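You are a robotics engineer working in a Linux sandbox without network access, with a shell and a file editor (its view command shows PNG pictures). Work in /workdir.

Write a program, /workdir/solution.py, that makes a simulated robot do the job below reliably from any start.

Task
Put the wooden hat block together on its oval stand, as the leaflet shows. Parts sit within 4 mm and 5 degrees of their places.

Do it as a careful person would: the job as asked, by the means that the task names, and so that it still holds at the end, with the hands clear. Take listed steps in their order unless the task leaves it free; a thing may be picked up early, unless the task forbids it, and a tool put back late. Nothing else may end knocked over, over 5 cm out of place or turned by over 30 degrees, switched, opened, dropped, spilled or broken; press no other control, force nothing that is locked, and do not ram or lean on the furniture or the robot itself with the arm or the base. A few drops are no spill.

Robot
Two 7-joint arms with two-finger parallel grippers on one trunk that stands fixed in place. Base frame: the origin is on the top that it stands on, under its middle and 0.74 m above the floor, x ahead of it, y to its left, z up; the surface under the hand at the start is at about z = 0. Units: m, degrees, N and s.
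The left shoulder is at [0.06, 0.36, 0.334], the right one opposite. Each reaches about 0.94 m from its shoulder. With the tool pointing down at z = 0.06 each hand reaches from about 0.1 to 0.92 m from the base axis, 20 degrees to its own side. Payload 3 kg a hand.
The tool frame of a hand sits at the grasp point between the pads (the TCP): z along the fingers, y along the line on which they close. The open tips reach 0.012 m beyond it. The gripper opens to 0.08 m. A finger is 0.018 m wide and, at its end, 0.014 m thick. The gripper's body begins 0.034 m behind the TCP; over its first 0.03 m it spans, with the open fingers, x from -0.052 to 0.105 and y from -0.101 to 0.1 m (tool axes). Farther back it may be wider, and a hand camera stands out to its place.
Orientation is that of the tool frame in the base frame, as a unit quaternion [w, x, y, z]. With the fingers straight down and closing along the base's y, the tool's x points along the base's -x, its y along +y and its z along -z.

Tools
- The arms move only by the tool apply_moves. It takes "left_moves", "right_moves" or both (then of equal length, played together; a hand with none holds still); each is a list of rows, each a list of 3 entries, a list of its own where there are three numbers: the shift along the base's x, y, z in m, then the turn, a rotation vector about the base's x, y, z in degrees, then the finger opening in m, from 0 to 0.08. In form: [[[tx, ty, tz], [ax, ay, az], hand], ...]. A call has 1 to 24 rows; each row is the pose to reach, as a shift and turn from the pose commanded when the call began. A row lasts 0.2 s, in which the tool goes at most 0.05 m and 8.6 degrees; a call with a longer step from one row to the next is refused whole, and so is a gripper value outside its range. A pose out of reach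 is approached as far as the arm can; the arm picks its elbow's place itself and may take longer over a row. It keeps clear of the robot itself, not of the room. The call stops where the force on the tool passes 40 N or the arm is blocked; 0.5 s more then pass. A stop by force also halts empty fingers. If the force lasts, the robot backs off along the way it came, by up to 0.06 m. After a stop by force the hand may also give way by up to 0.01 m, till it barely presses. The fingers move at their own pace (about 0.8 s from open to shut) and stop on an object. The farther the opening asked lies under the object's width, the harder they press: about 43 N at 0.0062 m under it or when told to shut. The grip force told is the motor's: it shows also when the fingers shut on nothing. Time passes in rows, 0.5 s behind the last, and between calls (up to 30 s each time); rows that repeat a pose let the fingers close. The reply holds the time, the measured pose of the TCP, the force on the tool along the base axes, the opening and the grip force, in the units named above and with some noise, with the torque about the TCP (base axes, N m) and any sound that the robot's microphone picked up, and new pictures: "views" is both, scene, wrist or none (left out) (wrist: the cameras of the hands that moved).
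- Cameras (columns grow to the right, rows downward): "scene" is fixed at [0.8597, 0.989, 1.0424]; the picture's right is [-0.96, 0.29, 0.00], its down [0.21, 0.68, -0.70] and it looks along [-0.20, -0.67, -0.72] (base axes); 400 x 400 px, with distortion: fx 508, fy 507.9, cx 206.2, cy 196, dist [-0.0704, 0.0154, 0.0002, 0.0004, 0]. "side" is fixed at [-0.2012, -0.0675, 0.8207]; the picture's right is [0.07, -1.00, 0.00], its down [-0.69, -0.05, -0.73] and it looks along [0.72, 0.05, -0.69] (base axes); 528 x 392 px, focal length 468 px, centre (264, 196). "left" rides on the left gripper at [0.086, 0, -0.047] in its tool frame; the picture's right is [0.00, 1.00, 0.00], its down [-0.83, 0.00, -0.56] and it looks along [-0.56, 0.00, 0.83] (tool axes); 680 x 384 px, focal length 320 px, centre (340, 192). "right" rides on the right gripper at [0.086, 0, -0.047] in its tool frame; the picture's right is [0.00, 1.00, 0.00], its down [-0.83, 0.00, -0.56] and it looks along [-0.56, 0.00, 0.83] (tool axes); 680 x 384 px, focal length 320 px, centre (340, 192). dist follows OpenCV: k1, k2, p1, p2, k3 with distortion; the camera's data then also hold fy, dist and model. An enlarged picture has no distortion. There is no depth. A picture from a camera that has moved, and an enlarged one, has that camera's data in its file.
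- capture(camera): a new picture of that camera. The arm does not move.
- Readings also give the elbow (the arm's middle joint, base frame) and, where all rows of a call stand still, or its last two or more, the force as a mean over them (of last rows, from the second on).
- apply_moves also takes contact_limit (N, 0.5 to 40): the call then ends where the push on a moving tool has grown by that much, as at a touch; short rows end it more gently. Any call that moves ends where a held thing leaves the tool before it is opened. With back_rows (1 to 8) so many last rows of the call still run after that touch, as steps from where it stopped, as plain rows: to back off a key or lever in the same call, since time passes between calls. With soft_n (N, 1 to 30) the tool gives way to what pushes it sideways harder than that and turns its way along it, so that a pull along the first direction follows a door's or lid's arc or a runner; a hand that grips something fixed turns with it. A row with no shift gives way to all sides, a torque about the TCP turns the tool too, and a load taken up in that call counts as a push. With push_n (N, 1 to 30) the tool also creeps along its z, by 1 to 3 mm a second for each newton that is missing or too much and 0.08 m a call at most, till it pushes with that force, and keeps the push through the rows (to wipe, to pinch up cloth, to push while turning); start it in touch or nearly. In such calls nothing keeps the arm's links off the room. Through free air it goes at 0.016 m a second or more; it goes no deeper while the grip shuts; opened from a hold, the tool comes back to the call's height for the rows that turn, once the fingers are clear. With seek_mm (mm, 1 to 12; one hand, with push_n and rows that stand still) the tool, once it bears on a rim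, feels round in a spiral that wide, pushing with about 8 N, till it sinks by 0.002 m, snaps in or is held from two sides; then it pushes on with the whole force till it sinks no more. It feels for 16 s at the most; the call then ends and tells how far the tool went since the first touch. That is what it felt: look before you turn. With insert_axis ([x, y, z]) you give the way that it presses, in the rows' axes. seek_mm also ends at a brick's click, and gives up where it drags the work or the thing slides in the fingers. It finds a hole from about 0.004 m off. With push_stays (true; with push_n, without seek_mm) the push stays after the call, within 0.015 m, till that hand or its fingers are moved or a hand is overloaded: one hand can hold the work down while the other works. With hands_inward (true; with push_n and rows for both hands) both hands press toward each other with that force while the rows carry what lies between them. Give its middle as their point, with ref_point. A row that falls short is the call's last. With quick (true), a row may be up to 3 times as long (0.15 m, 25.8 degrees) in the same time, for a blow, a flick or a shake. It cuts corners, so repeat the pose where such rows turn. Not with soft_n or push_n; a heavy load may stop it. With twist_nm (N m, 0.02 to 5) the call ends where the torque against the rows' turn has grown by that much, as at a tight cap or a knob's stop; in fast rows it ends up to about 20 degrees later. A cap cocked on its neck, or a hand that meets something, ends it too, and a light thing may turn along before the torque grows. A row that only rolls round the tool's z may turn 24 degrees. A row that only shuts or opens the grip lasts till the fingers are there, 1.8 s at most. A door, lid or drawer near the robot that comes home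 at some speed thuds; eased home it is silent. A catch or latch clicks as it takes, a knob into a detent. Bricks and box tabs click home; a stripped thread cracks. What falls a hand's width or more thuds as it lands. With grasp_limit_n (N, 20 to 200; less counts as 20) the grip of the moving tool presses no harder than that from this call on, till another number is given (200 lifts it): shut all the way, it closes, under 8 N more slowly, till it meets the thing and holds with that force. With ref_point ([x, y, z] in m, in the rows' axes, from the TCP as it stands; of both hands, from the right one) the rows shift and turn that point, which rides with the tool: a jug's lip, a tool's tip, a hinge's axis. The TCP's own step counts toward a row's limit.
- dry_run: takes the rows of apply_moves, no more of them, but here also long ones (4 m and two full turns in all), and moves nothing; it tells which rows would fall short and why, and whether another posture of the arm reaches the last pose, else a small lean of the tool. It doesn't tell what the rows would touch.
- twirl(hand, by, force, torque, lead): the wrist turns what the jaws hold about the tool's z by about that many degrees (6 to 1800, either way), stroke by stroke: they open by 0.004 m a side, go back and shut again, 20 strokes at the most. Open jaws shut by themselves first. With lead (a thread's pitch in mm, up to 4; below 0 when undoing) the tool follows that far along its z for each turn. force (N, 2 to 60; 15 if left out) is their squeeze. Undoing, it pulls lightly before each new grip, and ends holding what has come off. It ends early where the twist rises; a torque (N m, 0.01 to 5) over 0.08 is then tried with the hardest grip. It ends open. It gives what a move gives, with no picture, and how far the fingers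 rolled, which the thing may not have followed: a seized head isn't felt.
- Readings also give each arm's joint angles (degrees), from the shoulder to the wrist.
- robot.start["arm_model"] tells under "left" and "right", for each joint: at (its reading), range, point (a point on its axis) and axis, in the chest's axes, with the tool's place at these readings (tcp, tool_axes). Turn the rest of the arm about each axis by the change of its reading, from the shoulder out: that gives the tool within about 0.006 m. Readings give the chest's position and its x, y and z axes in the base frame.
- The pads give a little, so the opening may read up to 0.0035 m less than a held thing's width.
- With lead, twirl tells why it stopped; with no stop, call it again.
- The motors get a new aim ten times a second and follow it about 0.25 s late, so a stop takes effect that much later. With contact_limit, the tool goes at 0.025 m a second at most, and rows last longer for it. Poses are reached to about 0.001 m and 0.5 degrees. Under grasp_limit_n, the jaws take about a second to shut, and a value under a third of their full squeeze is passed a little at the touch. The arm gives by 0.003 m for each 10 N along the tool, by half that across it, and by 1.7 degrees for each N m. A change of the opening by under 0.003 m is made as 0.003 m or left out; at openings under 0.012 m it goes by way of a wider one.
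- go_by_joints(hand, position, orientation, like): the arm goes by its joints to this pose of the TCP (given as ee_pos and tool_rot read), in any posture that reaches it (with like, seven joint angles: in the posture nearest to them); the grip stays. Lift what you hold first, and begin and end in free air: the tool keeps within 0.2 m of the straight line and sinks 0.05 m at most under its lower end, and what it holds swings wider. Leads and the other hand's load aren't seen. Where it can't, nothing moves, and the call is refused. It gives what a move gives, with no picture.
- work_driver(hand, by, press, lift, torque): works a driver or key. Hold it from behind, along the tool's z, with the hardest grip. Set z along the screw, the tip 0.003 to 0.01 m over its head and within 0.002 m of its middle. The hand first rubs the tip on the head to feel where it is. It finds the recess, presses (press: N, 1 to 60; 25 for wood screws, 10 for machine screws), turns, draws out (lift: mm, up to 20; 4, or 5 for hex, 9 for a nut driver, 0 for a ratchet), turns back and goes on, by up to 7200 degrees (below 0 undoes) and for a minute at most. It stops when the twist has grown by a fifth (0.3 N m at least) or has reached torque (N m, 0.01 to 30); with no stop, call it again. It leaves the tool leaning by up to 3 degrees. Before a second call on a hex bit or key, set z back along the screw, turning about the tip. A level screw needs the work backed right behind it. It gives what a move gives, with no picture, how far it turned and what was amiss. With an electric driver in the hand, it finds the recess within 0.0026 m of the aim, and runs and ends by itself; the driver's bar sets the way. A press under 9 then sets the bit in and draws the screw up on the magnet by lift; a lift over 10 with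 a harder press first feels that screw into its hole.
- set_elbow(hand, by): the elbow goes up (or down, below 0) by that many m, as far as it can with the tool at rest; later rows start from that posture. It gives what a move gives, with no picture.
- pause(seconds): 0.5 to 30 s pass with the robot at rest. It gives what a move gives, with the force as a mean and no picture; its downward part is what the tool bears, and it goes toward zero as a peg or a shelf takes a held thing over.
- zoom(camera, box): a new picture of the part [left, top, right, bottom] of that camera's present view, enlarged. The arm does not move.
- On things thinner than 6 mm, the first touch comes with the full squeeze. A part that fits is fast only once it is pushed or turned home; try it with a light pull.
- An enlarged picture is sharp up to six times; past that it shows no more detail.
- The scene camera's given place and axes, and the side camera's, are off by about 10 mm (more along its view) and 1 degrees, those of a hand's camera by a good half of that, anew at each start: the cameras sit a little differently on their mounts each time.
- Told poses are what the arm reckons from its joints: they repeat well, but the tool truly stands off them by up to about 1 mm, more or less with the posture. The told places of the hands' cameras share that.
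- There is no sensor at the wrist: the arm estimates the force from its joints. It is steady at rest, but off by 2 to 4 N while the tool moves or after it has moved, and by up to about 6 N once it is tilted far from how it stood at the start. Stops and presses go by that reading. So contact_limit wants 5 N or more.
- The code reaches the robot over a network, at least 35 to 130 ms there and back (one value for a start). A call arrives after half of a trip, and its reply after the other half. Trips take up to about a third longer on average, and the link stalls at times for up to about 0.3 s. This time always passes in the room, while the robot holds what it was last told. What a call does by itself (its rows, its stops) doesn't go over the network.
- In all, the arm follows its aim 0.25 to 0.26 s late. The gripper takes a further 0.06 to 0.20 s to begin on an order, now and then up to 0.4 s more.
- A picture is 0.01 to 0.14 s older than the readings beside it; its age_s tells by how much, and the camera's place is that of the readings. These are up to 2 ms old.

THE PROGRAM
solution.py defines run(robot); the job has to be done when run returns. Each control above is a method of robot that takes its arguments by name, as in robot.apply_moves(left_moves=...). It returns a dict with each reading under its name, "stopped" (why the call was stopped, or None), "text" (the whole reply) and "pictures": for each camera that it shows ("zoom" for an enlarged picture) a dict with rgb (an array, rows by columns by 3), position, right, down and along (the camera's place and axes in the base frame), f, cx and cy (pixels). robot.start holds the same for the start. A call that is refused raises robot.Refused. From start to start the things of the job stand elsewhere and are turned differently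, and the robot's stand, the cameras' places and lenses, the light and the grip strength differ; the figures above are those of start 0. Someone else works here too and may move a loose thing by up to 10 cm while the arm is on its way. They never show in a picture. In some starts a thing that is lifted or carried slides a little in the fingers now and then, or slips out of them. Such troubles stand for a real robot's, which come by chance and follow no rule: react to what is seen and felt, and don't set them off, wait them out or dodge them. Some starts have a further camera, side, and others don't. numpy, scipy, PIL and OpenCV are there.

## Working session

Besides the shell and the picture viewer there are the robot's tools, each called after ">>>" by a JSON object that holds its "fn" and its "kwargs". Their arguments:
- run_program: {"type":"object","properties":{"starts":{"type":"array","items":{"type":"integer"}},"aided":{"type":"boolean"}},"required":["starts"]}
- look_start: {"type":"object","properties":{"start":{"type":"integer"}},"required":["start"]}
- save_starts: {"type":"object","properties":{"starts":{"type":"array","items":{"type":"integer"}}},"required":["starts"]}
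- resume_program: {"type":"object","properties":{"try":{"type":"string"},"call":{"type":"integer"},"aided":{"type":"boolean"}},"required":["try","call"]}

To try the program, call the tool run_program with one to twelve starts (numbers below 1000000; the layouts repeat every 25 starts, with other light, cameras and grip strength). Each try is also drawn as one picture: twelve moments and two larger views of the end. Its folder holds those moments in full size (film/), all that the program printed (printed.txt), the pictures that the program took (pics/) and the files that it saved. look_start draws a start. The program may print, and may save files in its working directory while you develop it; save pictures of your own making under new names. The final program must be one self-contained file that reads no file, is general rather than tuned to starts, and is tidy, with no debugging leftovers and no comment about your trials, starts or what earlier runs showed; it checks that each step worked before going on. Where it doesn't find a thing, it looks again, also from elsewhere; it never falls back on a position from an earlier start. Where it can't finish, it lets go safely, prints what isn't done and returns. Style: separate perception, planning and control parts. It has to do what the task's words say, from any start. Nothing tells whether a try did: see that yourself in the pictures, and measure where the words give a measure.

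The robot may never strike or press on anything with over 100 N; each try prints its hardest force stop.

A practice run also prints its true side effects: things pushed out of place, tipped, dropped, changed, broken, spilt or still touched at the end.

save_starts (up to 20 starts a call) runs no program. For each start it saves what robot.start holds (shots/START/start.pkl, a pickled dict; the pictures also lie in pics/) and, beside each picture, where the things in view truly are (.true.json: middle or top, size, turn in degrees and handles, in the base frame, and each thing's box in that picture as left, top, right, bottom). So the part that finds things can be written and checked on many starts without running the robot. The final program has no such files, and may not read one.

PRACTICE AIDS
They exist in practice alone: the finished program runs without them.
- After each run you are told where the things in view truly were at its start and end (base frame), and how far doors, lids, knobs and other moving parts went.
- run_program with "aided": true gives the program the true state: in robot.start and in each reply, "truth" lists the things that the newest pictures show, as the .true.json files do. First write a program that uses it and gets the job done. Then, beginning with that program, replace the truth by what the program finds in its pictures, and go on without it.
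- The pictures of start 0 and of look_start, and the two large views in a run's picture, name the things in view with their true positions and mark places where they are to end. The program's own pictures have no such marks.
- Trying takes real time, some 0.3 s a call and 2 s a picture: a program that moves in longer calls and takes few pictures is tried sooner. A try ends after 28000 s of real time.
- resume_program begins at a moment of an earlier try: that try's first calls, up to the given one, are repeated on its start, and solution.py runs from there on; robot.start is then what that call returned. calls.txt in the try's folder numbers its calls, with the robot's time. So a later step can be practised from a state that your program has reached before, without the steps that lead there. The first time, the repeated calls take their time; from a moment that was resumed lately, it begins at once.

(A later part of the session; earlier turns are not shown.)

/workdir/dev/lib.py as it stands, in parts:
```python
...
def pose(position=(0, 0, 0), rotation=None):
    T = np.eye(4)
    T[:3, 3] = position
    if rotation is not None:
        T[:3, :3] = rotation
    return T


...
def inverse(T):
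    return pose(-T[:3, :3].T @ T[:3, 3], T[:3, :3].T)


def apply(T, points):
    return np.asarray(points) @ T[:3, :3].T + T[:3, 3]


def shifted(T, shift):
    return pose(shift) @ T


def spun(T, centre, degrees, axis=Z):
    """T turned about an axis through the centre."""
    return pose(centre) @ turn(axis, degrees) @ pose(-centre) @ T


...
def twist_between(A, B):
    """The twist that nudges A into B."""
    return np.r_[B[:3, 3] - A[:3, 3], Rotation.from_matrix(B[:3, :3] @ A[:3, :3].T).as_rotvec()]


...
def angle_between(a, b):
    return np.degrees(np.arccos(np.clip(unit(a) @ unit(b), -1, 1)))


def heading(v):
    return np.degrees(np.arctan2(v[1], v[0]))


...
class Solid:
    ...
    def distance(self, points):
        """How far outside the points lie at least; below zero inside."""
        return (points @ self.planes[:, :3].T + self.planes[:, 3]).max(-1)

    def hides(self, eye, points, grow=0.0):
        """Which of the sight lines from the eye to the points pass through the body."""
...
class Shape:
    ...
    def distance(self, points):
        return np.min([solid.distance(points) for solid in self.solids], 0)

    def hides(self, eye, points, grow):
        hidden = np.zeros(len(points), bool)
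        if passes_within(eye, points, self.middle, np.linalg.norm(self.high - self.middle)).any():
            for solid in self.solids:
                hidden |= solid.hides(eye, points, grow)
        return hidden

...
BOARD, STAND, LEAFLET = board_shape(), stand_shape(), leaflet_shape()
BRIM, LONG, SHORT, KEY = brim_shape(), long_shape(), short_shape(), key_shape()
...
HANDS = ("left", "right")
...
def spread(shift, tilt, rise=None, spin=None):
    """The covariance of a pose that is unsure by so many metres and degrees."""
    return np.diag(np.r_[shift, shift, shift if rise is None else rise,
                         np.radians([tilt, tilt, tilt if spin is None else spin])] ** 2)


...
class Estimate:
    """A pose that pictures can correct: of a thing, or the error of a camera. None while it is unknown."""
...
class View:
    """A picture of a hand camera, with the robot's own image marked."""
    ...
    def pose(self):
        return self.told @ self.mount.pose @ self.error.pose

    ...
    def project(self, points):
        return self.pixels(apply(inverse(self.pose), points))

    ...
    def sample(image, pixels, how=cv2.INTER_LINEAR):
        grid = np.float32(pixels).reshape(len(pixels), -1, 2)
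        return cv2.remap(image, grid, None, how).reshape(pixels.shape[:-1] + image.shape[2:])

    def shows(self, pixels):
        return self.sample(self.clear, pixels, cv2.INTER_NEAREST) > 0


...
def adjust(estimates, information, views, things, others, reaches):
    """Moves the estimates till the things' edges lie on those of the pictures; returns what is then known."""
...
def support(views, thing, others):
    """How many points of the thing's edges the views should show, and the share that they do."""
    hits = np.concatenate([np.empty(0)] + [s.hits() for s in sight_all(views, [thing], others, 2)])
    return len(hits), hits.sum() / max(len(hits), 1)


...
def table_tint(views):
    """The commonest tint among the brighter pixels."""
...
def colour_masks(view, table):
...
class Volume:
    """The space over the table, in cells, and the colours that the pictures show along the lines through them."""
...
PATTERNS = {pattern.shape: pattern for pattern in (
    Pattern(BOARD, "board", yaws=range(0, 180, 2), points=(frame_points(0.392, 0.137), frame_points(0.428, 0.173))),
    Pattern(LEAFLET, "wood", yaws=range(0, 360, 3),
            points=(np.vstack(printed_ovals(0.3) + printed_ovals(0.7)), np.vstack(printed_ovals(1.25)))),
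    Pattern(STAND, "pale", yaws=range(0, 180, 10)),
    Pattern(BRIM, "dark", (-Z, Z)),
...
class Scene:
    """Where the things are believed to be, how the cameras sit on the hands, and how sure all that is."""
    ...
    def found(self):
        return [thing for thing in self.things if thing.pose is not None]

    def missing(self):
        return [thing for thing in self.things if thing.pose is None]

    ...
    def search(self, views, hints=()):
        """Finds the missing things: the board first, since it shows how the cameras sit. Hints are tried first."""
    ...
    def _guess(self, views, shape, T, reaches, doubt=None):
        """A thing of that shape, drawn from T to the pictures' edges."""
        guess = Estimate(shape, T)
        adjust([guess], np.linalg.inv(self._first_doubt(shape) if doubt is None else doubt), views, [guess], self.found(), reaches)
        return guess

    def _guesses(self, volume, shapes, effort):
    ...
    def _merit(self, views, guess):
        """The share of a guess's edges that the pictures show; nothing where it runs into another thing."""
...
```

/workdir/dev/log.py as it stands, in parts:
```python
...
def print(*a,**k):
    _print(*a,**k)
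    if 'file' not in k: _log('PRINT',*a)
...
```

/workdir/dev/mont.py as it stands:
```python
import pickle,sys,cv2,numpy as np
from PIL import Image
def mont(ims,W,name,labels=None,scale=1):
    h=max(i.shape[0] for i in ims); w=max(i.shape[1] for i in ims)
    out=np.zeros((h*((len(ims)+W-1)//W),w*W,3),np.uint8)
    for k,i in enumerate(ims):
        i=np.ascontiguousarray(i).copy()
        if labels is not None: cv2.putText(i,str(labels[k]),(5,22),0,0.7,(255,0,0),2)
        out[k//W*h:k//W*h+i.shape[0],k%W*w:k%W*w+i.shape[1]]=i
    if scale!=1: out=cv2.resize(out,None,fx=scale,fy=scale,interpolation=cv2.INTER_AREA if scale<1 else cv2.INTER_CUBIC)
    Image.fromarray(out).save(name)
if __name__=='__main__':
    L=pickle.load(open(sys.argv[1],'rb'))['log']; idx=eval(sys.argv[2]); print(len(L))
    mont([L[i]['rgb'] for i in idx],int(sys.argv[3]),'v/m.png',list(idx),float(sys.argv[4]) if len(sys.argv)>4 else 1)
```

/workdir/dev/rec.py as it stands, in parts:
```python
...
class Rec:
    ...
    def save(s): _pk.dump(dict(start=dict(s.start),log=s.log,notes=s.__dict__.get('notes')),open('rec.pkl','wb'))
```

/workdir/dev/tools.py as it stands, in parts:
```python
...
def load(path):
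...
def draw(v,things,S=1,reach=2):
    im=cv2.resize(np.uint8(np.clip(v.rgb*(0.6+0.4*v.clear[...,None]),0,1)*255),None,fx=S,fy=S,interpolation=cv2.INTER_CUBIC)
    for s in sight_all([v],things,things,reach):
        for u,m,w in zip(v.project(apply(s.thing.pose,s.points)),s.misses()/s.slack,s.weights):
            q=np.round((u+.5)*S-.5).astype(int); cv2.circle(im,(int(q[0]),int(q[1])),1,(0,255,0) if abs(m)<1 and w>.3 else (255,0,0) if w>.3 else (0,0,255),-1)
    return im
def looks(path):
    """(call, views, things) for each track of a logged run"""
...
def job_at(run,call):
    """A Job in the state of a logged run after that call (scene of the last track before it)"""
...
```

```bash
cd /workdir; cat > dev/lc.sh <<'E'
#!/bin/bash
# lc.sh RUN FROM TO [width]
sed -n "$2,$3p" /workdir/runs/$1/log.txt | grep -v swing | sed 's/ -> /→/; s/, /,/g; s/clNone//; s/bo [0-9]* [0-9]*% [0-9.]* [0-9.]*|//; s/le [0-9]* [0-9]*% [0-9.]* [0-9.]*|//; s/ a\[[^]]*\]//; s/STOP.*changed by as.*/STOP/; s/ t[0-9]* / /; s/ [0-9.]*s / /' | cut -c1-${4:-130}
E
chmod +x dev/lc.sh; grep -n "PLAN\|PRINT\|search\|SEATED" runs/016_start13/log.txt | head -14 | cut -c1-170; dev/lc.sh 016_start13 96 128 150
```

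```text
13:search 8v 90s missing []
14:PLAN 6.8s right br at [0.526, -0.324, 0.011] grasp [0.046, 0.0, 0.014] lean 0 seat True [0.524, -0.182, 0.027] q [-1.0, -3.0, 0.0, 142.0, -0.0, 41.0, -2.0]
35:PRINT Setback: the short crown piece is no longer where it was
50:search 8v 1s missing []
51:PLAN 2.3s right br at [0.518, -0.538, 0.011] grasp [0.039, -0.033, 0.014] lean 0 seat True [0.522, -0.05, 0.027] q [-21.0, 9.0, 0.0, 127.0, 5.0, 46.0, 52.0]
73:SEATED br 1.4 0.5 0.1|br -0.5 -0.5 0.3|
74:PLAN 0.4s right lo at [0.378, 0.195, 0.012] grasp [0.0, 0.0, 0.075] lean 0 seat True [0.472, -0.117, 0.027] q [60.0, 23.0, -0.0, 105.0, -0.0, 52.0, -57.0]
96:SEATED br 0.8 0.2 0.2|br 0.2 -0.1 -0.2|lo 0.3 1.0 0.3|
97:PLAN 0.6s left lo at [0.503, 0.159, 0.012] grasp [0.0, 0.0, 0.081] lean 18 seat True [0.573, -0.115, 0.026] q [19.0, -2.0, -0.0, 142.0, 29.0, 38.0, 85.0]
125:SEATED br 0.3 0.4 0.1|br 0.1 -0.3 0.0|lo 0.1 0.2 0.4|lo -0.1 -1.1 -0.9|
126:PLAN 1.1s left sh at [0.61, 0.162, 0.011] grasp [0.0, 0.0, 0.075] lean 0 seat True [0.521, -0.051, 0.026] q [20.0, 14.0, -0.0, 119.0, -1.0, 46.0, 19.0]
127:PRINT Setback: the right arm has no route home
130:PLAN 1.1s left sh at [0.61, 0.162, 0.011] grasp [0.0, 0.0, 0.075] lean 0 seat True [0.521, -0.051, 0.026] q [20.0, 14.0, -0.0, 119.0, -1.0, 46.0, 19.0]
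131:PRINT Setback: the right arm has no route home
SEATED br 0.8 0.2 0.2|br 0.2 -0.1 -0.2|lo 0.3 1.0 0.3|
PLAN left lo at [0.503,0.159,0.012] grasp [0.0,0.0,0.081] lean 18 seat True [0.573,-0.115,0.026] q [19.0,-2.0,-0.0,142.0,29.0,38.0,85.0]
  track 1v lo 123 98% 0.5 0.4|sh 119 90% 0.8 0.3|sh 126 98% 0.7 0.4|ke 114 93% 1.2 0.3|
#115 l 2r d[-1.4,-0.6,-59.8] o64 cl12.0→[504.2,178.0,150.5] F[1.5,0.8,2.2] w63.9  
  track 1v lo 170 99% 0.5 0.2|sh 85 80% 0.2 0.0|sh 193 97% 0.4 0.1|ke 69 98% 0.4 0.3|
#117 l 4r d[-1.1,-19.1,-57.9] o64 cl12.0→[502.6,158.9,92.2] F[0.7,0.8,2.5] w63.9  
#118 l 3r d[0.0,0.0,0.0] o0 →[502.7,159.0,92.3] F[0.4,1.2,3.0] w49.6  
#119 l 2r d[0.0,0.0,12.0] o0 →[502.5,158.8,104.5] F[1.6,-0.3,-3.4] w49.3  
  track 1v *lo 120 99% 0.2 0.2|sh 62 92% 0.5 0.1|sh 172 83% 0.4 0.1|
#121 l 20r d[28.6,-128.0,130.0] o0 →[531.3,30.6,234.4] F[1.0,2.1,-3.9] w47.4  
#122 l 16r d[32.6,-146.3,-0.1] o0 →[563.7,-115.4,234.4] F[1.2,0.1,-2.2] w46.5  
  track 2v st 239 86% 0.6 0.1|br 193 77% 0.7 0.2|br 338 81% 0.4 0.1|lo 152 97% 0.6 0.1|*lo 223 64% 5.4 2.1|sh 76 64% 1.1 0.4|sh 90 83% 0.2 0.4|ke 70 8
#127 l 4r d[-1.2,-0.6,-82.1] o0 cl12.0→[562.9,-115.9,151.8] F[1.2,0.9,-1.9] w46.5  
  track 2v st 195 85% 0.2 0.1|br 162 74% 0.2 0.0|br 330 89% 0.2 0.0|lo 222 89% 0.2 0.2|*lo 166 62% 2.0 1.0|sh 76 69% 0.4 0.2|sh 89 87% 0.3 0.2|ke 69 8
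#130 l 2r d[-0.5,0.6,2.3] o0 cl12.0→[562.8,-115.9,154.1] F[1.1,0.7,-3.0] w46.5  
  track 2v st 194 85% 0.1 0.0|br 160 73% 0.1 0.0|br 331 88% 0.1 0.0|lo 231 85% 0.1 0.0|*lo 163 66% 1.7 1.6|sh 76 67% 0.3 0.1|sh 89 84% 0.3 0.2|ke 70 8
#133 l 2r d[-0.8,1.3,1.0] o0 cl12.0→[560.9,-114.0,155.4] F[2.0,1.0,-1.6] w46.5  
  track 2v st 191 86% 0.1 0.0|br 161 75% 0.1 0.0|br 342 87% 0.1 0.0|lo 239 82% 0.1 0.0|*lo 160 68% 1.6 1.7|sh 76 68% 0.3 0.0|sh 89 86% 0.3 0.1|ke 70 8
#136 l 1r d[0.6,-0.1,-0.1] o0 cl12.0→[562.6,-114.4,155.2] F[1.0,0.7,-2.3] w46.5  
#137 l 2r d[-1.1,0.3,-37.4] o0 cl9.0→[560.8,-115.0,119.1] F[3.2,0.4,3.3] w46.5  
#138 l 1r d[10.7,1.0,-1.8] o0 cl9.0→[571.0,-113.1,118.5] F[-0.4,-0.7,2.7] w46.5  
#139 l 1r d[0.5,-0.9,-6.2] o0 cl9.0→[571.4,-113.2,118.4] F[1.0,-0.5,-1.4] w46.5 STOP
#140 l 3r d[0.0,0.0,0.0] o59 →[571.6,-113.1,118.3] F[-0.2,-1.0,0.9] w59.5  
#141 l 7r d[-1.9,-19.3,91.7] o59 →[569.2,-132.4,209.5] F[3.4,0.6,-0.5] w59.5  
  track 2v st 197 86% 0.1 0.1|br 229 77% 0.1 0.1|br 289 84% 0.1 0.1|lo 226 81% 0.1 0.1|lo 210 60% 3.8 2.9|sh 76 68% 0.4 0.1|sh 89 87% 0.3 0.1|ke 70 85
SEATED br 0.3 0.4 0.1|br 0.1 -0.3 0.0|lo 0.1 0.2 0.4|lo -0.1 -1.1 -0.9|
PLAN left sh at [0.61,0.162,0.011] grasp [0.0,0.0,0.075] lean 0 seat True [0.521,-0.051,0.026] q [20.0,14.0,-0.0,119.0,-1.0,46.0,19.0]
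PRINT Setback: the right arm has no route home
#144 l 3r d[-1.9,-19.3,76.8] o59 →[567.7,-151.4,286.2] F[2.9,1.1,-0.7] w59.5  
```

```bash
cd /workdir; grep -n "PLAN\|PRINT\|search\|SEATED" runs/016_start14/log.txt | head -20 | cut -c1-170; grep -n "track" runs/016_start14/log.txt | sed 's/bo [0-9]* [0-9]*% [0-9.]* [0-9.]*|//; s/le [0-9]* [0-9]*% [0-9.]* [0-9.]*|//' | cut -c1-110 | head -24; cd dev; export OMP_NUM_THREADS=1; python - <<'E'
from tools import *
D,shots=load('../runs/016_start14/rec.pkl')
print([x['call'] for x in shots])
ims=[shots[i]['pic']['rgb'] for i in (1,4,5,6)]
mont(ims,2,'../v/m.png',scale=.9)
E
```

```text
13:search 8v 98s missing ['br']
25:search 16v 14s missing ['br']
26:PLAN 5.2s left br at [0.526, -0.136, 0.012] grasp [0.046, 0.0, 0.014] lean 0 seat True [0.524, 0.007, 0.027] q [49.0, 37.0, -0.0, 84.0, -0.0, 60.0, -130.0]
31:PRINT Setback: the brim half is no longer where it was
46:search 8v 5s missing ['br']
58:search 16v 7s missing ['br']
59:PLAN 2.5s left br at [0.497, -0.145, 0.012] grasp [0.046, 0.0, 0.014] lean 0 seat True [0.524, 0.007, 0.027] q [52.0, 34.0, -0.0, 87.0, -0.0, 59.0, 53.0]
80:SEATED br -0.2 -0.0 -0.3|
94:search 8v 3s missing ['br']
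106:search 16v 9s missing ['br']
107:PRINT Not done: can't find the brim half
24:  track 16v 2.2s st 2049 86% 0.7 0.0|br 2014 78% 2.3 0.1|lo 584 95% 1.7 0.2|lo 599 94% 2.2 0.2|sh 378 86% 1
28:  track 1v 0.2s st 148 91% 0.1 0.2|br 220 80% 0.4 0.4|
30:  track 1v 0.2s st 100 82% 0.4 0.1|br LOST|
45:  track 8v 0.4s st 1090 86% 0.5 0.3|lo 355 95% 0.3 0.1|lo 335 93% 0.2 0.1|sh 175 87% 0.3 0.1|sh 235 89% 0.1
57:  track 16v 1.1s st 2022 86% 0.4 0.0|br 1959 77% 0.2 0.1|lo 583 95% 0.2 0.1|lo 603 93% 0.3 0.1|sh 379 86% 0
61:  track 1v 0.1s st 186 89% 0.5 0.4|br 221 76% 0.2 0.3|
63:  track 1v 0.1s st 85 75% 0.1 0.0|br 336 87% 0.3 0.1|
67:  track 1v 0.1s *br 169 95% 1.2 0.5|
70:  track 2v 0.1s st 235 73% 1.0 0.0|*br 276 81% 1.8 0.6|
72:  track 2v 0.1s st 205 72% 0.1 0.1|*br 274 79% 1.5 0.2|lo 28 98% 0.6 0.4|
79:  track 2v 0.2s st 383 84% 0.5 0.3|br 553 72% 0.6 0.3|lo 42 98% 0.3 0.1|sh 76 76% 0.5 0.4|
93:  track 8v 0.5s st 842 83% 0.7 0.1|br 1199 77% 0.5 0.0|lo 356 96% 0.9 0.2|lo 336 93% 0.3 0.3|sh 173 88% 0.4
105:  track 16v 1.0s st 1607 82% 0.3 0.0|br 2164 75% 0.1 0.0|lo 583 96% 0.1 0.1|lo 600 94% 0.2 0.1|sh 374 87% 
[4, 6, 8, 10, 13, 15, 17, 19, 22, 24, 26, 28, 31, 33, 35, 37, 40, 42, 46, 48, 50, 52, 55, 57, 59, 61, 64, 66, 68, 70, 73, 75, 77, 79, 82, 84, 88, 91, 92, 94, 95, 102, 103, 107, 109, 111, 113, 116, 118, 120, 122, 125, 127, 129, 131, 134, 136, 138, 140]
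```

View /workdir/v/m.png

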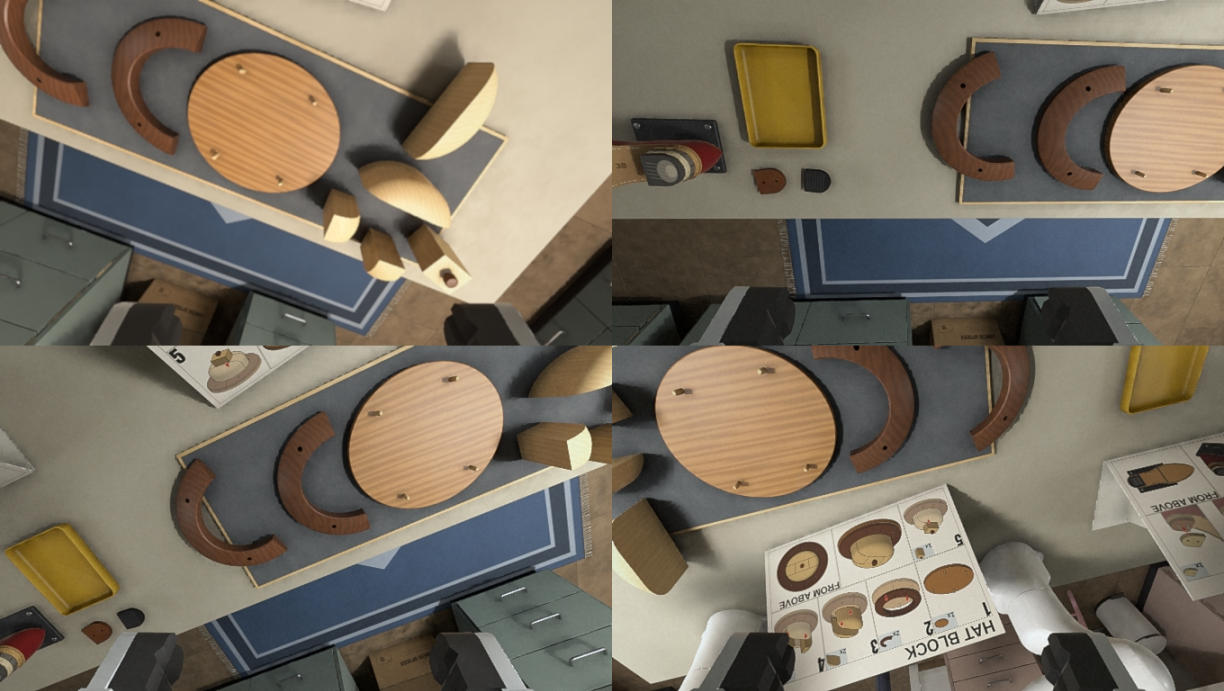

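```bash
cd /workdir/dev; export OMP_NUM_THREADS=1; cat > tmp_a.py <<'E'
from tools import *
D,shots=load('../runs/016_start14/rec.pkl'); sc=Scene()
views=[View(x['pic'],sc.mounts[x['cam']],x['clouds']) for x in shots[:8]]
sc.search(views); vol=Volume(views)
print([t.shape.name for t in sc.missing()])
for e in sc.EFFORTS[:2]:
    G=sc._guesses(vol,[BRIM],e)
    for g in G:
        pts=apply(g.pose,np.vstack([g.shape.skin,g.shape.core]))
        print(g.pose[:3,3],heading(g.pose[:3,0]).round(),angle_between(g.pose[:3,2],Z).round(1),np.round(support(views,g,sc.found()),2),round(sc._merit(views,g),2),round(min(t.shape.distance(apply(inverse(t.pose),pts)).min() for t in sc.found()),4))
g=max(G,key=lambda g:support(views,g,sc.found())[1])
if sc.missing(): things=sc.found()+[g]
else: things=sc.found()
ims=[]
for v in (views[1],views[4],views[5],views[6]):
    im=draw(v,things,3); u=np.int32(v.project(g.pose[:3,3])*3); im=np.pad(im,((300,300),(300,300),(0,0)))
    ims.append(im[u[1]+50:u[1]+550,u[0]+50:u[0]+550])
mont(ims,2,'../v/m.png')
E
python tmp_a.py
```

```text
['brim half']
[ 0.524 -0.334  0.038] -73.0 176.5 [567.     0.56] 0.0 -0.0054
[ 0.525 -0.333  0.013] -72.0 5.0 [670.    0.7] 0.0 -0.0054
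[ 0.548 -0.321  0.008] -42.0 9.6 [568.     0.45] 0.0 -0.0055
[ 0.482 -0.326  0.038] -125.0 174.3 [601.     0.29] 0.29 -0.0043
[ 0.524 -0.334  0.038] -73.0 176.5 [567.     0.56] 0.0 -0.0054
[ 0.525 -0.333  0.013] -72.0 5.0 [670.    0.7] 0.0 -0.0054
[ 0.548 -0.321  0.008] -42.0 9.6 [568.     0.45] 0.0 -0.0055
[ 0.482 -0.326  0.038] -125.0 174.3 [601.     0.29] 0.29 -0.0043
```

View /workdir/v/m.png

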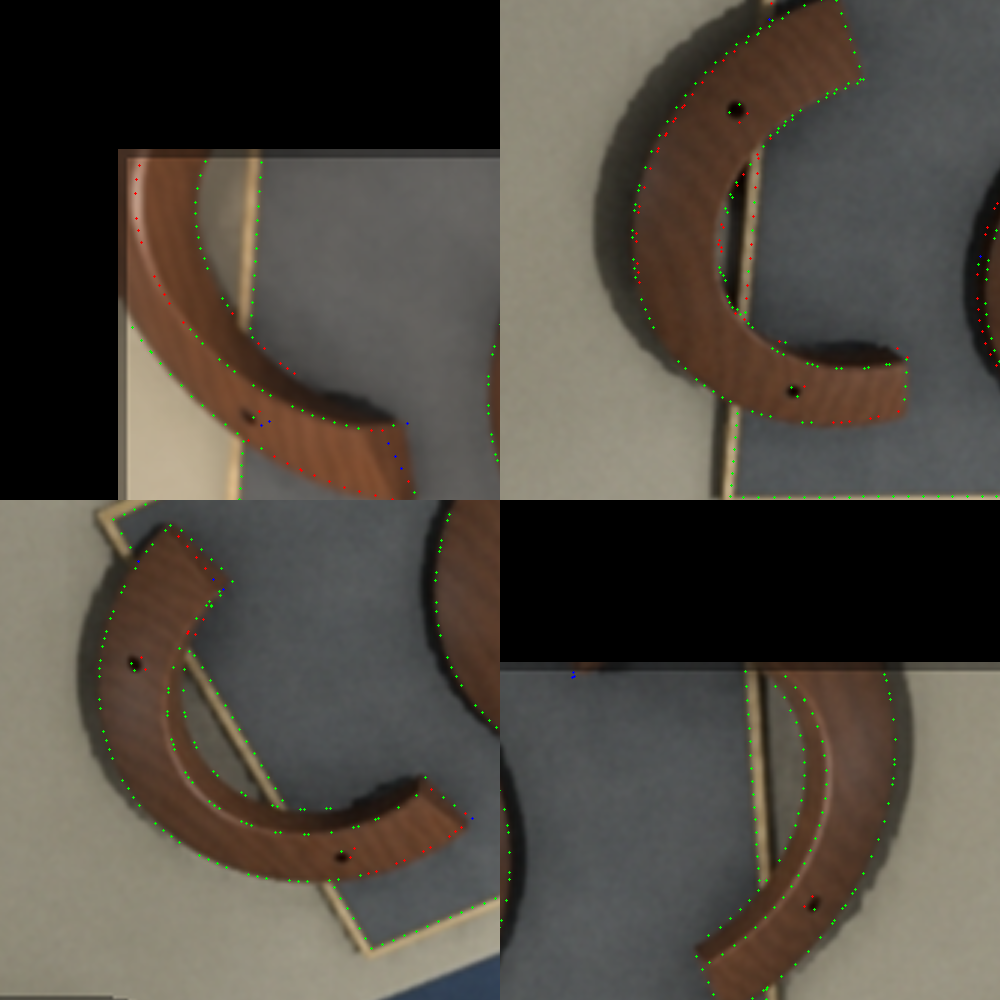

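```bash
cd /workdir/dev; export OMP_NUM_THREADS=1; cat t8.py; cat > tmp_a.py <<'E'
from tools import *
ims=[]
for s in (1,8):
    D,shots=load(f'../runs/011_start{s}/rec.pkl'); sc=Scene()
    views=[View(x['pic'],sc.mounts[x['cam']],x['clouds']) for x in shots[:8]]
    sc.search(views)
    for t in sc.things: print(t.shape.name[:5],t.pose[:3,3],'x',t.pose[:3,0].round(2),'z',t.pose[:3,2].round(2))
    ims+=[D['start']['pictures']['scene']['rgb'],shots[2]['pic']['rgb']]
ims=[cv2.resize(i,None,fx=480/i.shape[0],fy=480/i.shape[0]) for i in ims]
from PIL import Image
Image.fromarray(np.vstack([np.hstack(ims[:2]),np.hstack(ims[2:])])).save('../v/m.png')
E
python tmp_a.py
```

```text
from tools import *
import sys
# offline: plan the whole job on a surveyed scene
def one(path):
    D,shots=load(path); sc=Scene()
    class R: start=D['start']
    body=Body(R)
    cache=path.replace('rec.pkl','scene.pkl')
    try: poses=pickle.load(open(cache,'rb'))
    except Exception:
        for n in (8,16):
            sc.search([View(x['pic'],sc.mounts[x['cam']],x['clouds']) for x in shots[:n]])
            if not sc.missing(): break
        poses=[t.pose for t in sc.things]; pickle.dump(poses,open(cache,'wb'))
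    for t,T in zip(sc.things,poses): t.pose=T
    sc.settle(sc.stand,BOARD_TOP)
    A=Assembly(sc); pl=Planner(Router(body,sc),A); o=path[-16:-8]+' '
    for i in range(11):
        if not A.loose(): break
        t=time.time(); tr=pl.next_transfer()
        if tr is None: o+=f'NONE {time.time()-t:.0f}s'; break
        g=tr.grasp
        o+=f"{tr.hand[0].upper()}{tr.part.shape.name[:2]}{'' if tr.goal.on_stand else ' PARK'} l{angle_between(g.pose[:3,2],-Z):.0f} y{g.pose[1,3]*1e3:.0f} {time.time()-t:.0f}s|"
        tr.part.pose=sc.stand.pose@tr.goal.pose if tr.goal.on_stand else tr.goal.pose
    return o
if __name__=='__main__':
    from multiprocessing import Pool
    cv2.setNumThreads(0)
    paths=[p for a in sys.argv[1:] for p in sorted(glob.glob(f'../runs/{a}/rec.pkl'))]
    with Pool(2) as p:
        for o in p.imap(one,paths): print(o,flush=True)
board [ 0.528 -0.014  0.   ] x [-0.01  1.    0.  ] z [0. 0. 1.]
leafl [0.18  0.068 0.   ] x [1.   0.01 0.  ] z [0. 0. 1.]
stand [ 0.553 -0.01   0.011] x [-1.   -0.08  0.  ] z [0. 0. 1.]
brim  [ 0.585 -0.241  0.012] x [ 0.02 -1.   -0.  ] z [-0. -0.  1.]
brim  [ 0.464 -0.424  0.012] x [ 0.28  0.96 -0.  ] z [-0.  0.  1.]
long  [0.369 0.227 0.024] x [-0.01  1.   -0.07] z [-1.   -0.01  0.02]
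long  [0.51  0.262 0.013] x [ 0.02  1.   -0.  ] z [0. 0. 1.]
short [0.672 0.256 0.013] x [ 0.47 -0.88  0.  ] z [-0.01  0.    1.  ]
short [0.611 0.178 0.013] x [-0.09  1.    0.01] z [-0.   -0.01  1.  ]
key p [0.587 0.353 0.012] x [-1.   -0.02 -0.  ] z [-0.   -0.01  1.  ]
board [0.512 0.072 0.   ] x [0.03 1.   0.  ] z [0. 0. 1.]
leafl [ 0.171 -0.012  0.   ] x [1.   0.01 0.  ] z [0. 0. 1.]
stand [0.512 0.073 0.011] x [0.03 1.   0.  ] z [0. 0. 1.]
brim  [ 0.507 -0.136  0.013] x [-0.02 -1.   -0.  ] z [-0. -0.  1.]
brim  [ 0.502 -0.332  0.013] x [ 0.44  0.9  -0.  ] z [0. 0. 1.]
long  [0.327 0.374 0.025] x [0.1  0.99 0.07] z [-0.99  0.1   0.02]
long  [0.464 0.392 0.014] x [0.35 0.94 0.  ] z [ 0.01 -0.    1.  ]
short [0.634 0.349 0.014] x [0.47 0.88 0.  ] z [-0.01  0.    1.  ]
short [0.602 0.261 0.013] x [-0.05  1.    0.01] z [-0.01 -0.01  1.  ]
key p [0.59  0.46  0.013] x [0.22 0.98 0.  ] z [ 0. -0.  1.]
```

View /workdir/v/m.png

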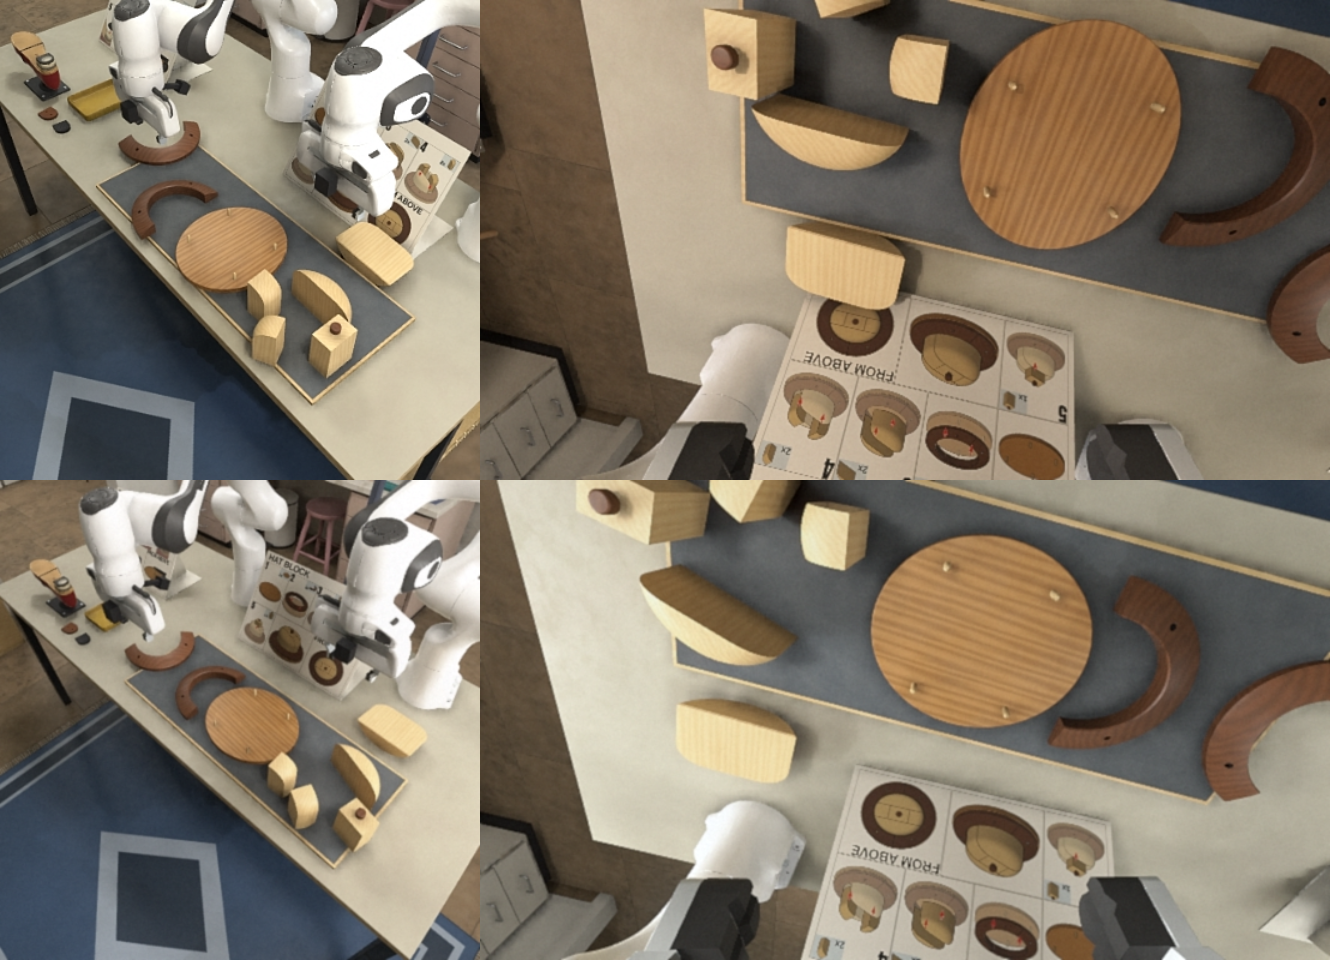

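```bash
cd /workdir/dev; export OMP_NUM_THREADS=1; cat > tmp_a.py <<'E'
from tools import *
L={c:(mk,th) for c,mk,th in looks('016_start13')}
print(list(L))
ims=[]
for c in (126,135,143):
    views=L[c][0](); job=job_at('016_start13',c); sc=job.scene
    part=[p for p in sc.parts if p.shape is LONG and p.pose[0,3]>0.54][0]; last=part.pose; part.pose=None
    print(c,last[:3,3],np.round(support(views,Estimate(LONG,last),sc.found()),2))
    t=time.time(); res=[]
    for d in itertools.product((-.008,0,.008),(-.008,0,.008),(-.01,0,.01)):
        for reaches in (sc.COARSE,):
            g=sc._guess(views,LONG,shifted(last,d),reaches); res.append((round(sc._merit(views,g),2),(np.array(d)*1e3).tolist(),(twist_between(last,g.pose)*[1e3,1e3,1e3,57,57,57]).round(1).tolist(),g))
    res.sort(key=lambda r:-r[0]); print(time.time()-t,[r[0] for r in res]); print(res[0][:3])
    if c==135:
        for T in (last,res[0][3].pose):
            part.pose=T; ims+=[cv2.resize(i:=draw(v,sc.found()),None,fx=384/i.shape[0],fy=384/i.shape[0]) for v in views]
from PIL import Image
Image.fromarray(np.vstack([np.hstack(ims[:2]),np.hstack(ims[2:])])).save('../v/m.png')
E
python tmp_a.py
```

```text
[22, 24, 28, 32, 35, 43, 63, 65, 67, 71, 76, 79, 87, 90, 92, 96, 100, 103, 111, 114, 116, 120, 126, 129, 132, 135, 143]
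126 [ 0.562 -0.117  0.149] [222.     0.64]
0.8924596309661865 [np.float64(0.9), np.float64(0.9), np.float64(0.9), np.float64(0.9), np.float64(0.9), np.float64(0.9), np.float64(0.9), np.float64(0.9), np.float64(0.65), np.float64(0.65), np.float64(0.65), np.float64(0.65), np.float64(0.65), np.float64(0.65), np.float64(0.65), np.float64(0.65), np.float64(0.64), np.float64(0.64), np.float64(0.64), np.float64(0.64), np.float64(0.35), np.float64(0.35), np.float64(0.35), np.float64(0.34), np.float64(0.33), np.float64(0.33), np.float64(0.32)]
(np.float64(0.9), [8.0, -8.0, -10.0], [-7.3, -2.5, -2.2, -2.4, 6.4, 0.6])
135 [ 0.561 -0.115  0.066] [160.     0.68]
0.8876152038574219 [np.float64(0.91), np.float64(0.91), np.float64(0.91), np.float64(0.91), np.float64(0.91), np.float64(0.91), np.float64(0.91), np.float64(0.91), np.float64(0.91), np.float64(0.91), np.float64(0.91), np.float64(0.91), np.float64(0.91), np.float64(0.91), np.float64(0.91), np.float64(0.91), np.float64(0.91), np.float64(0.91), np.float64(0.9), np.float64(0.9), np.float64(0.9), np.float64(0.9), np.float64(0.9), np.float64(0.9), np.float64(0.44), np.float64(0.43), np.float64(0.42)]
(np.float64(0.91), [-8.0, 8.0, -10.0], [-6.6, -2.6, 0.4, -3.5, 5.6, 1.6])
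143 [ 0.571 -0.115  0.026] [210.    0.6]
1.054997205734253 [np.float64(0.93), np.float64(0.93), np.float64(0.93), np.float64(0.93), np.float64(0.93), np.float64(0.93), np.float64(0.93), np.float64(0.93), np.float64(0.93), np.float64(0.93), np.float64(0.93), np.float64(0.93), np.float64(0.93), np.float64(0.93), np.float64(0.93), np.float64(0.93), np.float64(0.93), np.float64(0.93), np.float64(0.93), np.float64(0.93), np.float64(0.93), np.float64(0.93), np.float64(0.93), np.float64(0.93), 0.0, 0.0, 0.0]
(np.float64(0.93), [-8.0, -8.0, 0.0], [-4.3, 2.9, 1.0, 1.9, 1.1, 2.7])
```

View /workdir/v/m.png

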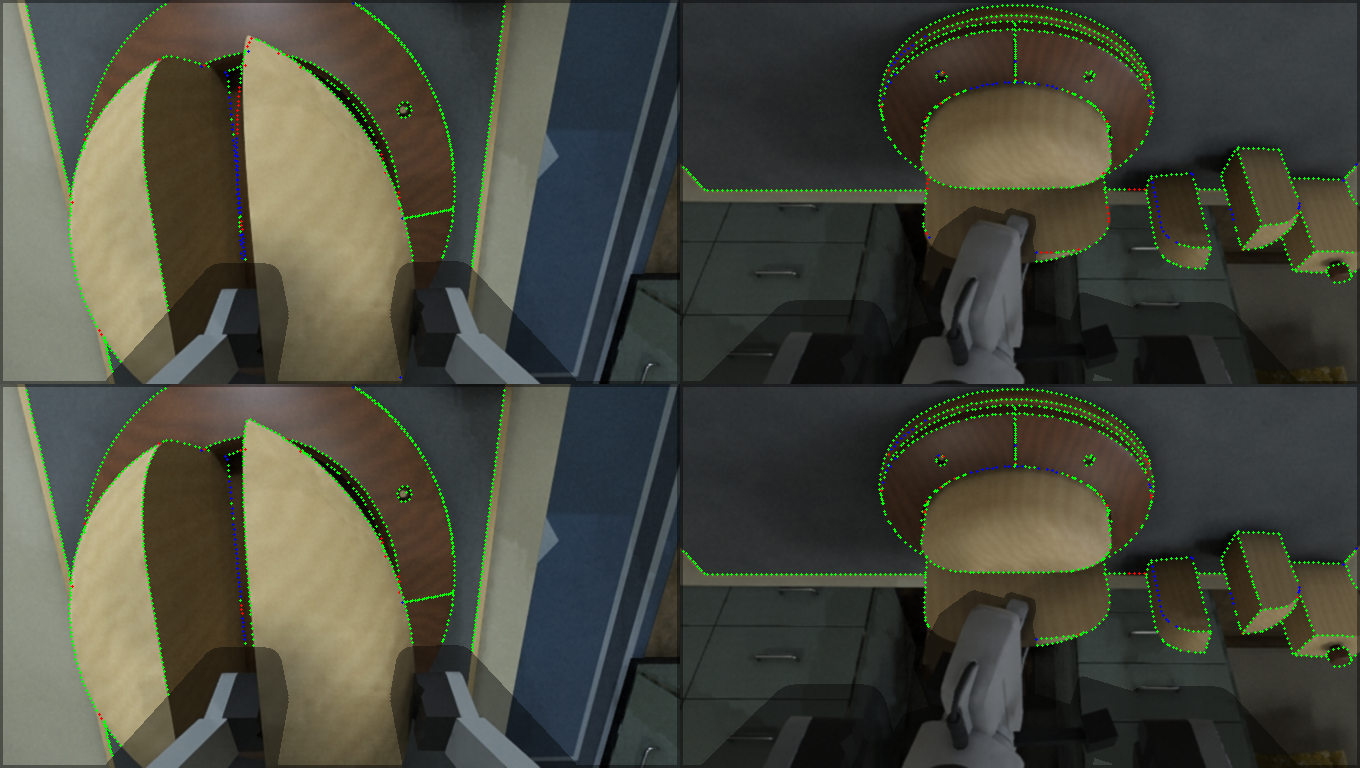

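```bash
cd /workdir/dev; export OMP_NUM_THREADS=1; cat > st1.py <<'E'
from tools import *
import sys
from multiprocessing import Pool
def fill(views,masks,thing,others):
    good=tot=0
    pts=PATTERNS[thing.shape].inside
    for v,m in zip(views,masks):
        w=apply(thing.pose,pts); eye=v.pose[:3,3]
        loc=apply(inverse(v.pose),w); seen=np.flatnonzero(v.shows(v.project(w))&(loc[:,2]>.03))
        for b in others:
            if b is thing or b.shape is BOARD or not len(seen): continue
            into=inverse(b.pose); seen=seen[~b.shape.hides(apply(into,eye),apply(into,w[seen]),0)]
        if len(seen): good+=v.sample(np.float32(m['unsure']),v.project(w[seen]),cv2.INTER_NEAREST).sum(); tot+=len(seen)
    return tot,good/max(tot,1)
def one(run):
    rng=np.random.default_rng(0); out=[]
    D,shots=load(f'../runs/{run}/rec.pkl'); M={h:Estimate(pose=np.eye(4)) for h in HANDS}
    vs=[View(x['pic'],M[x['cam']],x['clouds']) for x in shots[:8]]
    tint={h:table_tint([v for v in vs if v.mount is M[h]]) for h in HANDS}
    for call,mk,things in looks(run):
        views=mk()
        if len(views)>2: continue
        cams=[x['cam'] for x in shots if x['call']<=call][-len(views):]
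        masks=[colour_masks(v,tint[c]) for v,c in zip(views,cams)]
        for t in things:
            if t.shape in (BOARD,LEAFLET): continue
            c,s=support(views,t,things)
            if c<20: continue
            out.append((run,call,t.shape.name[:2],0,c,s,*fill(views,masks,t,things)))
            if t.pose[2,3]>.02: continue
            T=t.pose; d=rng.uniform(.015,.1); a=rng.uniform(0,6.3)
            t.pose=shifted(spun(T,T[:3,3],rng.normal()*10),d*np.array([np.cos(a),np.sin(a),0]))
            pts=apply(t.pose,t.shape.skin)
            if min(o.shape.distance(apply(inverse(o.pose),pts)).min() for o in things if o is not t and o.shape is not BOARD)>0:
                adjust([t],np.linalg.inv(spread(.001,1)),views,[t],things,(5,3,1.5))
                c,s=support(views,t,things)
                if c>=20: out.append((run,call,t.shape.name[:2],d,c,s,*fill(views,masks,t,things)))
            t.pose=T
    return out
if __name__=='__main__':
    cv2.setNumThreads(0)
    runs=[p.split('/')[-2] for p in sorted(glob.glob('../runs/01[456]_*/rec.pkl'))]
    with Pool(2) as p: R=sum(p.map(one,runs),[])
    pickle.dump(R,open('/tmp/st1.pkl','wb'))
    for n in ('st','br','lo','sh','ke'):
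        for moved in (0,1):
          for lo,hi in ((20,60),(60,9999)):
            A=np.array([r[4:] for r in R if r[2]==n and (r[3]>0)==moved and lo<=r[4]<hi]); q=[1,5,50] if not moved else [50,95,99]
            if len(A): print(n,'moved' if moved else 'true ',lo,len(A),'share',np.percentile(A[:,1],q).round(2),'fill',np.percentile(A[A[:,2]>10,3],q).round(2))
E
time python st1.py
```

```text
st true  20 55 share [0.17 0.25 0.81] fill [1. 1. 1.]
st true  60 443 share [0.41 0.45 0.79] fill [0.79 0.92 1.  ]Traceback (most recent call last):
  File "/workdir/dev/st1.py", line 49, in <module>
    if len(A): print(n,'moved' if moved else 'true ',lo,len(A),'share',np.percentile(A[:,1],q).round(2),'fill',np.percentile(A[A[:,2]>10,3],q).round(2))
                                                                                                               ~~~~~~~~~~~~~^^^^^^^^^^^^^^^^^^
    return _quantile_unchecked(
        a, q, axis, out, overwrite_input, method, keepdims, weights)
    return _ureduce(a,
                    func=_quantile_ureduce_func,
    ...<5 lines>...
                    overwrite_input=overwrite_input,
                    method=method)
    r = func(a, **kwargs)
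    result = _quantile(arr,
                       quantiles=q,
    ...<2 lines>...
                       out=out,
                       weights=wgt)
    slices_having_nans = np.isnan(arr[-1, ...])
                                  ~~~^^^^^^^^^
IndexError: index -1 is out of bounds for axis 0 with size 0

real	0m18.918s
user	0m34.978s
sys	0m0.898s
```

```bash
cd /workdir/dev; python - <<'E'
import pickle,numpy as np
R=pickle.load(open('/tmp/st1.pkl','rb'))
for n in ('st','br','lo','sh','ke'):
    for moved in (0,1):
      for lo,hi in ((20,60),(60,9999)):
        A=np.array([r[4:] for r in R if r[2]==n and (r[3]>0)==moved and lo<=r[4]<hi]); q=[1,5,50] if not moved else [50,95,99]
        if len(A)>5: print(n,'moved' if moved else 'true ',lo,len(A),'share',np.percentile(A[:,1],q).round(2),'fill',np.percentile(A[A[:,2]>10,3],q).round(2) if (A[:,2]>10).any() else '')
print([r[:2]+(r[4],round(r[5],2)) for r in R if r[2]=='st' and r[3]==0 and r[5]<.45][::4])
E
```

```text
st true  20 55 share [0.17 0.25 0.81] fill [1. 1. 1.]
st true  60 443 share [0.41 0.45 0.79] fill [0.79 0.92 1.  ]
st moved 60 70 share [0.09 0.16 0.19] fill [0.66 0.97 1.  ]
br true  20 88 share [0.43 0.48 0.76] fill [0.29 0.58 0.98]
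br true  60 811 share [0.45 0.65 0.83] fill [0.67 0.86 1.  ]
br moved 20 12 share [0.09 0.31 0.38] fill [0.62 0.91 0.92]
br moved 60 103 share [0.06 0.16 0.2 ] fill [0.56 0.92 0.97]
lo true  20 155 share [0.44 0.74 0.95] fill [0.8  0.89 1.  ]
lo true  60 524 share [0.66 0.78 0.95] fill [0.8  0.93 1.  ]
lo moved 20 42 share [0.03 0.16 0.2 ] fill [0.83 1.   1.  ]
lo moved 60 117 share [0.05 0.24 0.47] fill [0.66 0.99 1.  ]
sh true  20 169 share [0.02 0.7  0.9 ] fill [0.76 0.89 1.  ]
sh true  60 496 share [0.66 0.73 0.9 ] fill [0.93 0.97 1.  ]
sh moved 20 85 share [0.07 0.35 0.68] fill [0.72 1.   1.  ]
sh moved 60 240 share [0.08 0.24 0.33] fill [0.64 1.   1.  ]
ke true  20 55 share [0.61 0.71 0.88] fill [0.98 0.99 1.  ]
ke true  60 187 share [0.61 0.67 0.86] fill [0.89 0.99 1.  ]
ke moved 20 38 share [0.07 0.27 0.54] fill [0.6 1.  1. ]
ke moved 60 82 share [0.09 0.22 0.28] fill [0.56 0.96 1.  ]
[('014_start2', 28, 24, np.float64(0.26)), ('015_start0', 52, 36, np.float64(0.31)), ('015_start0', 231, 76, np.float64(0.43)), ('015_start0', 247, 77, np.float64(0.43)), ('015_start10', 28, 32, np.float64(0.21)), ('015_start5', 178, 107, np.float64(0.41)), ('015_start6', 142, 50, np.float64(0.45)), ('015_start7', 175, 66, np.float64(0.35)), ('016_start13', 28, 54, np.float64(0.39))]
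```

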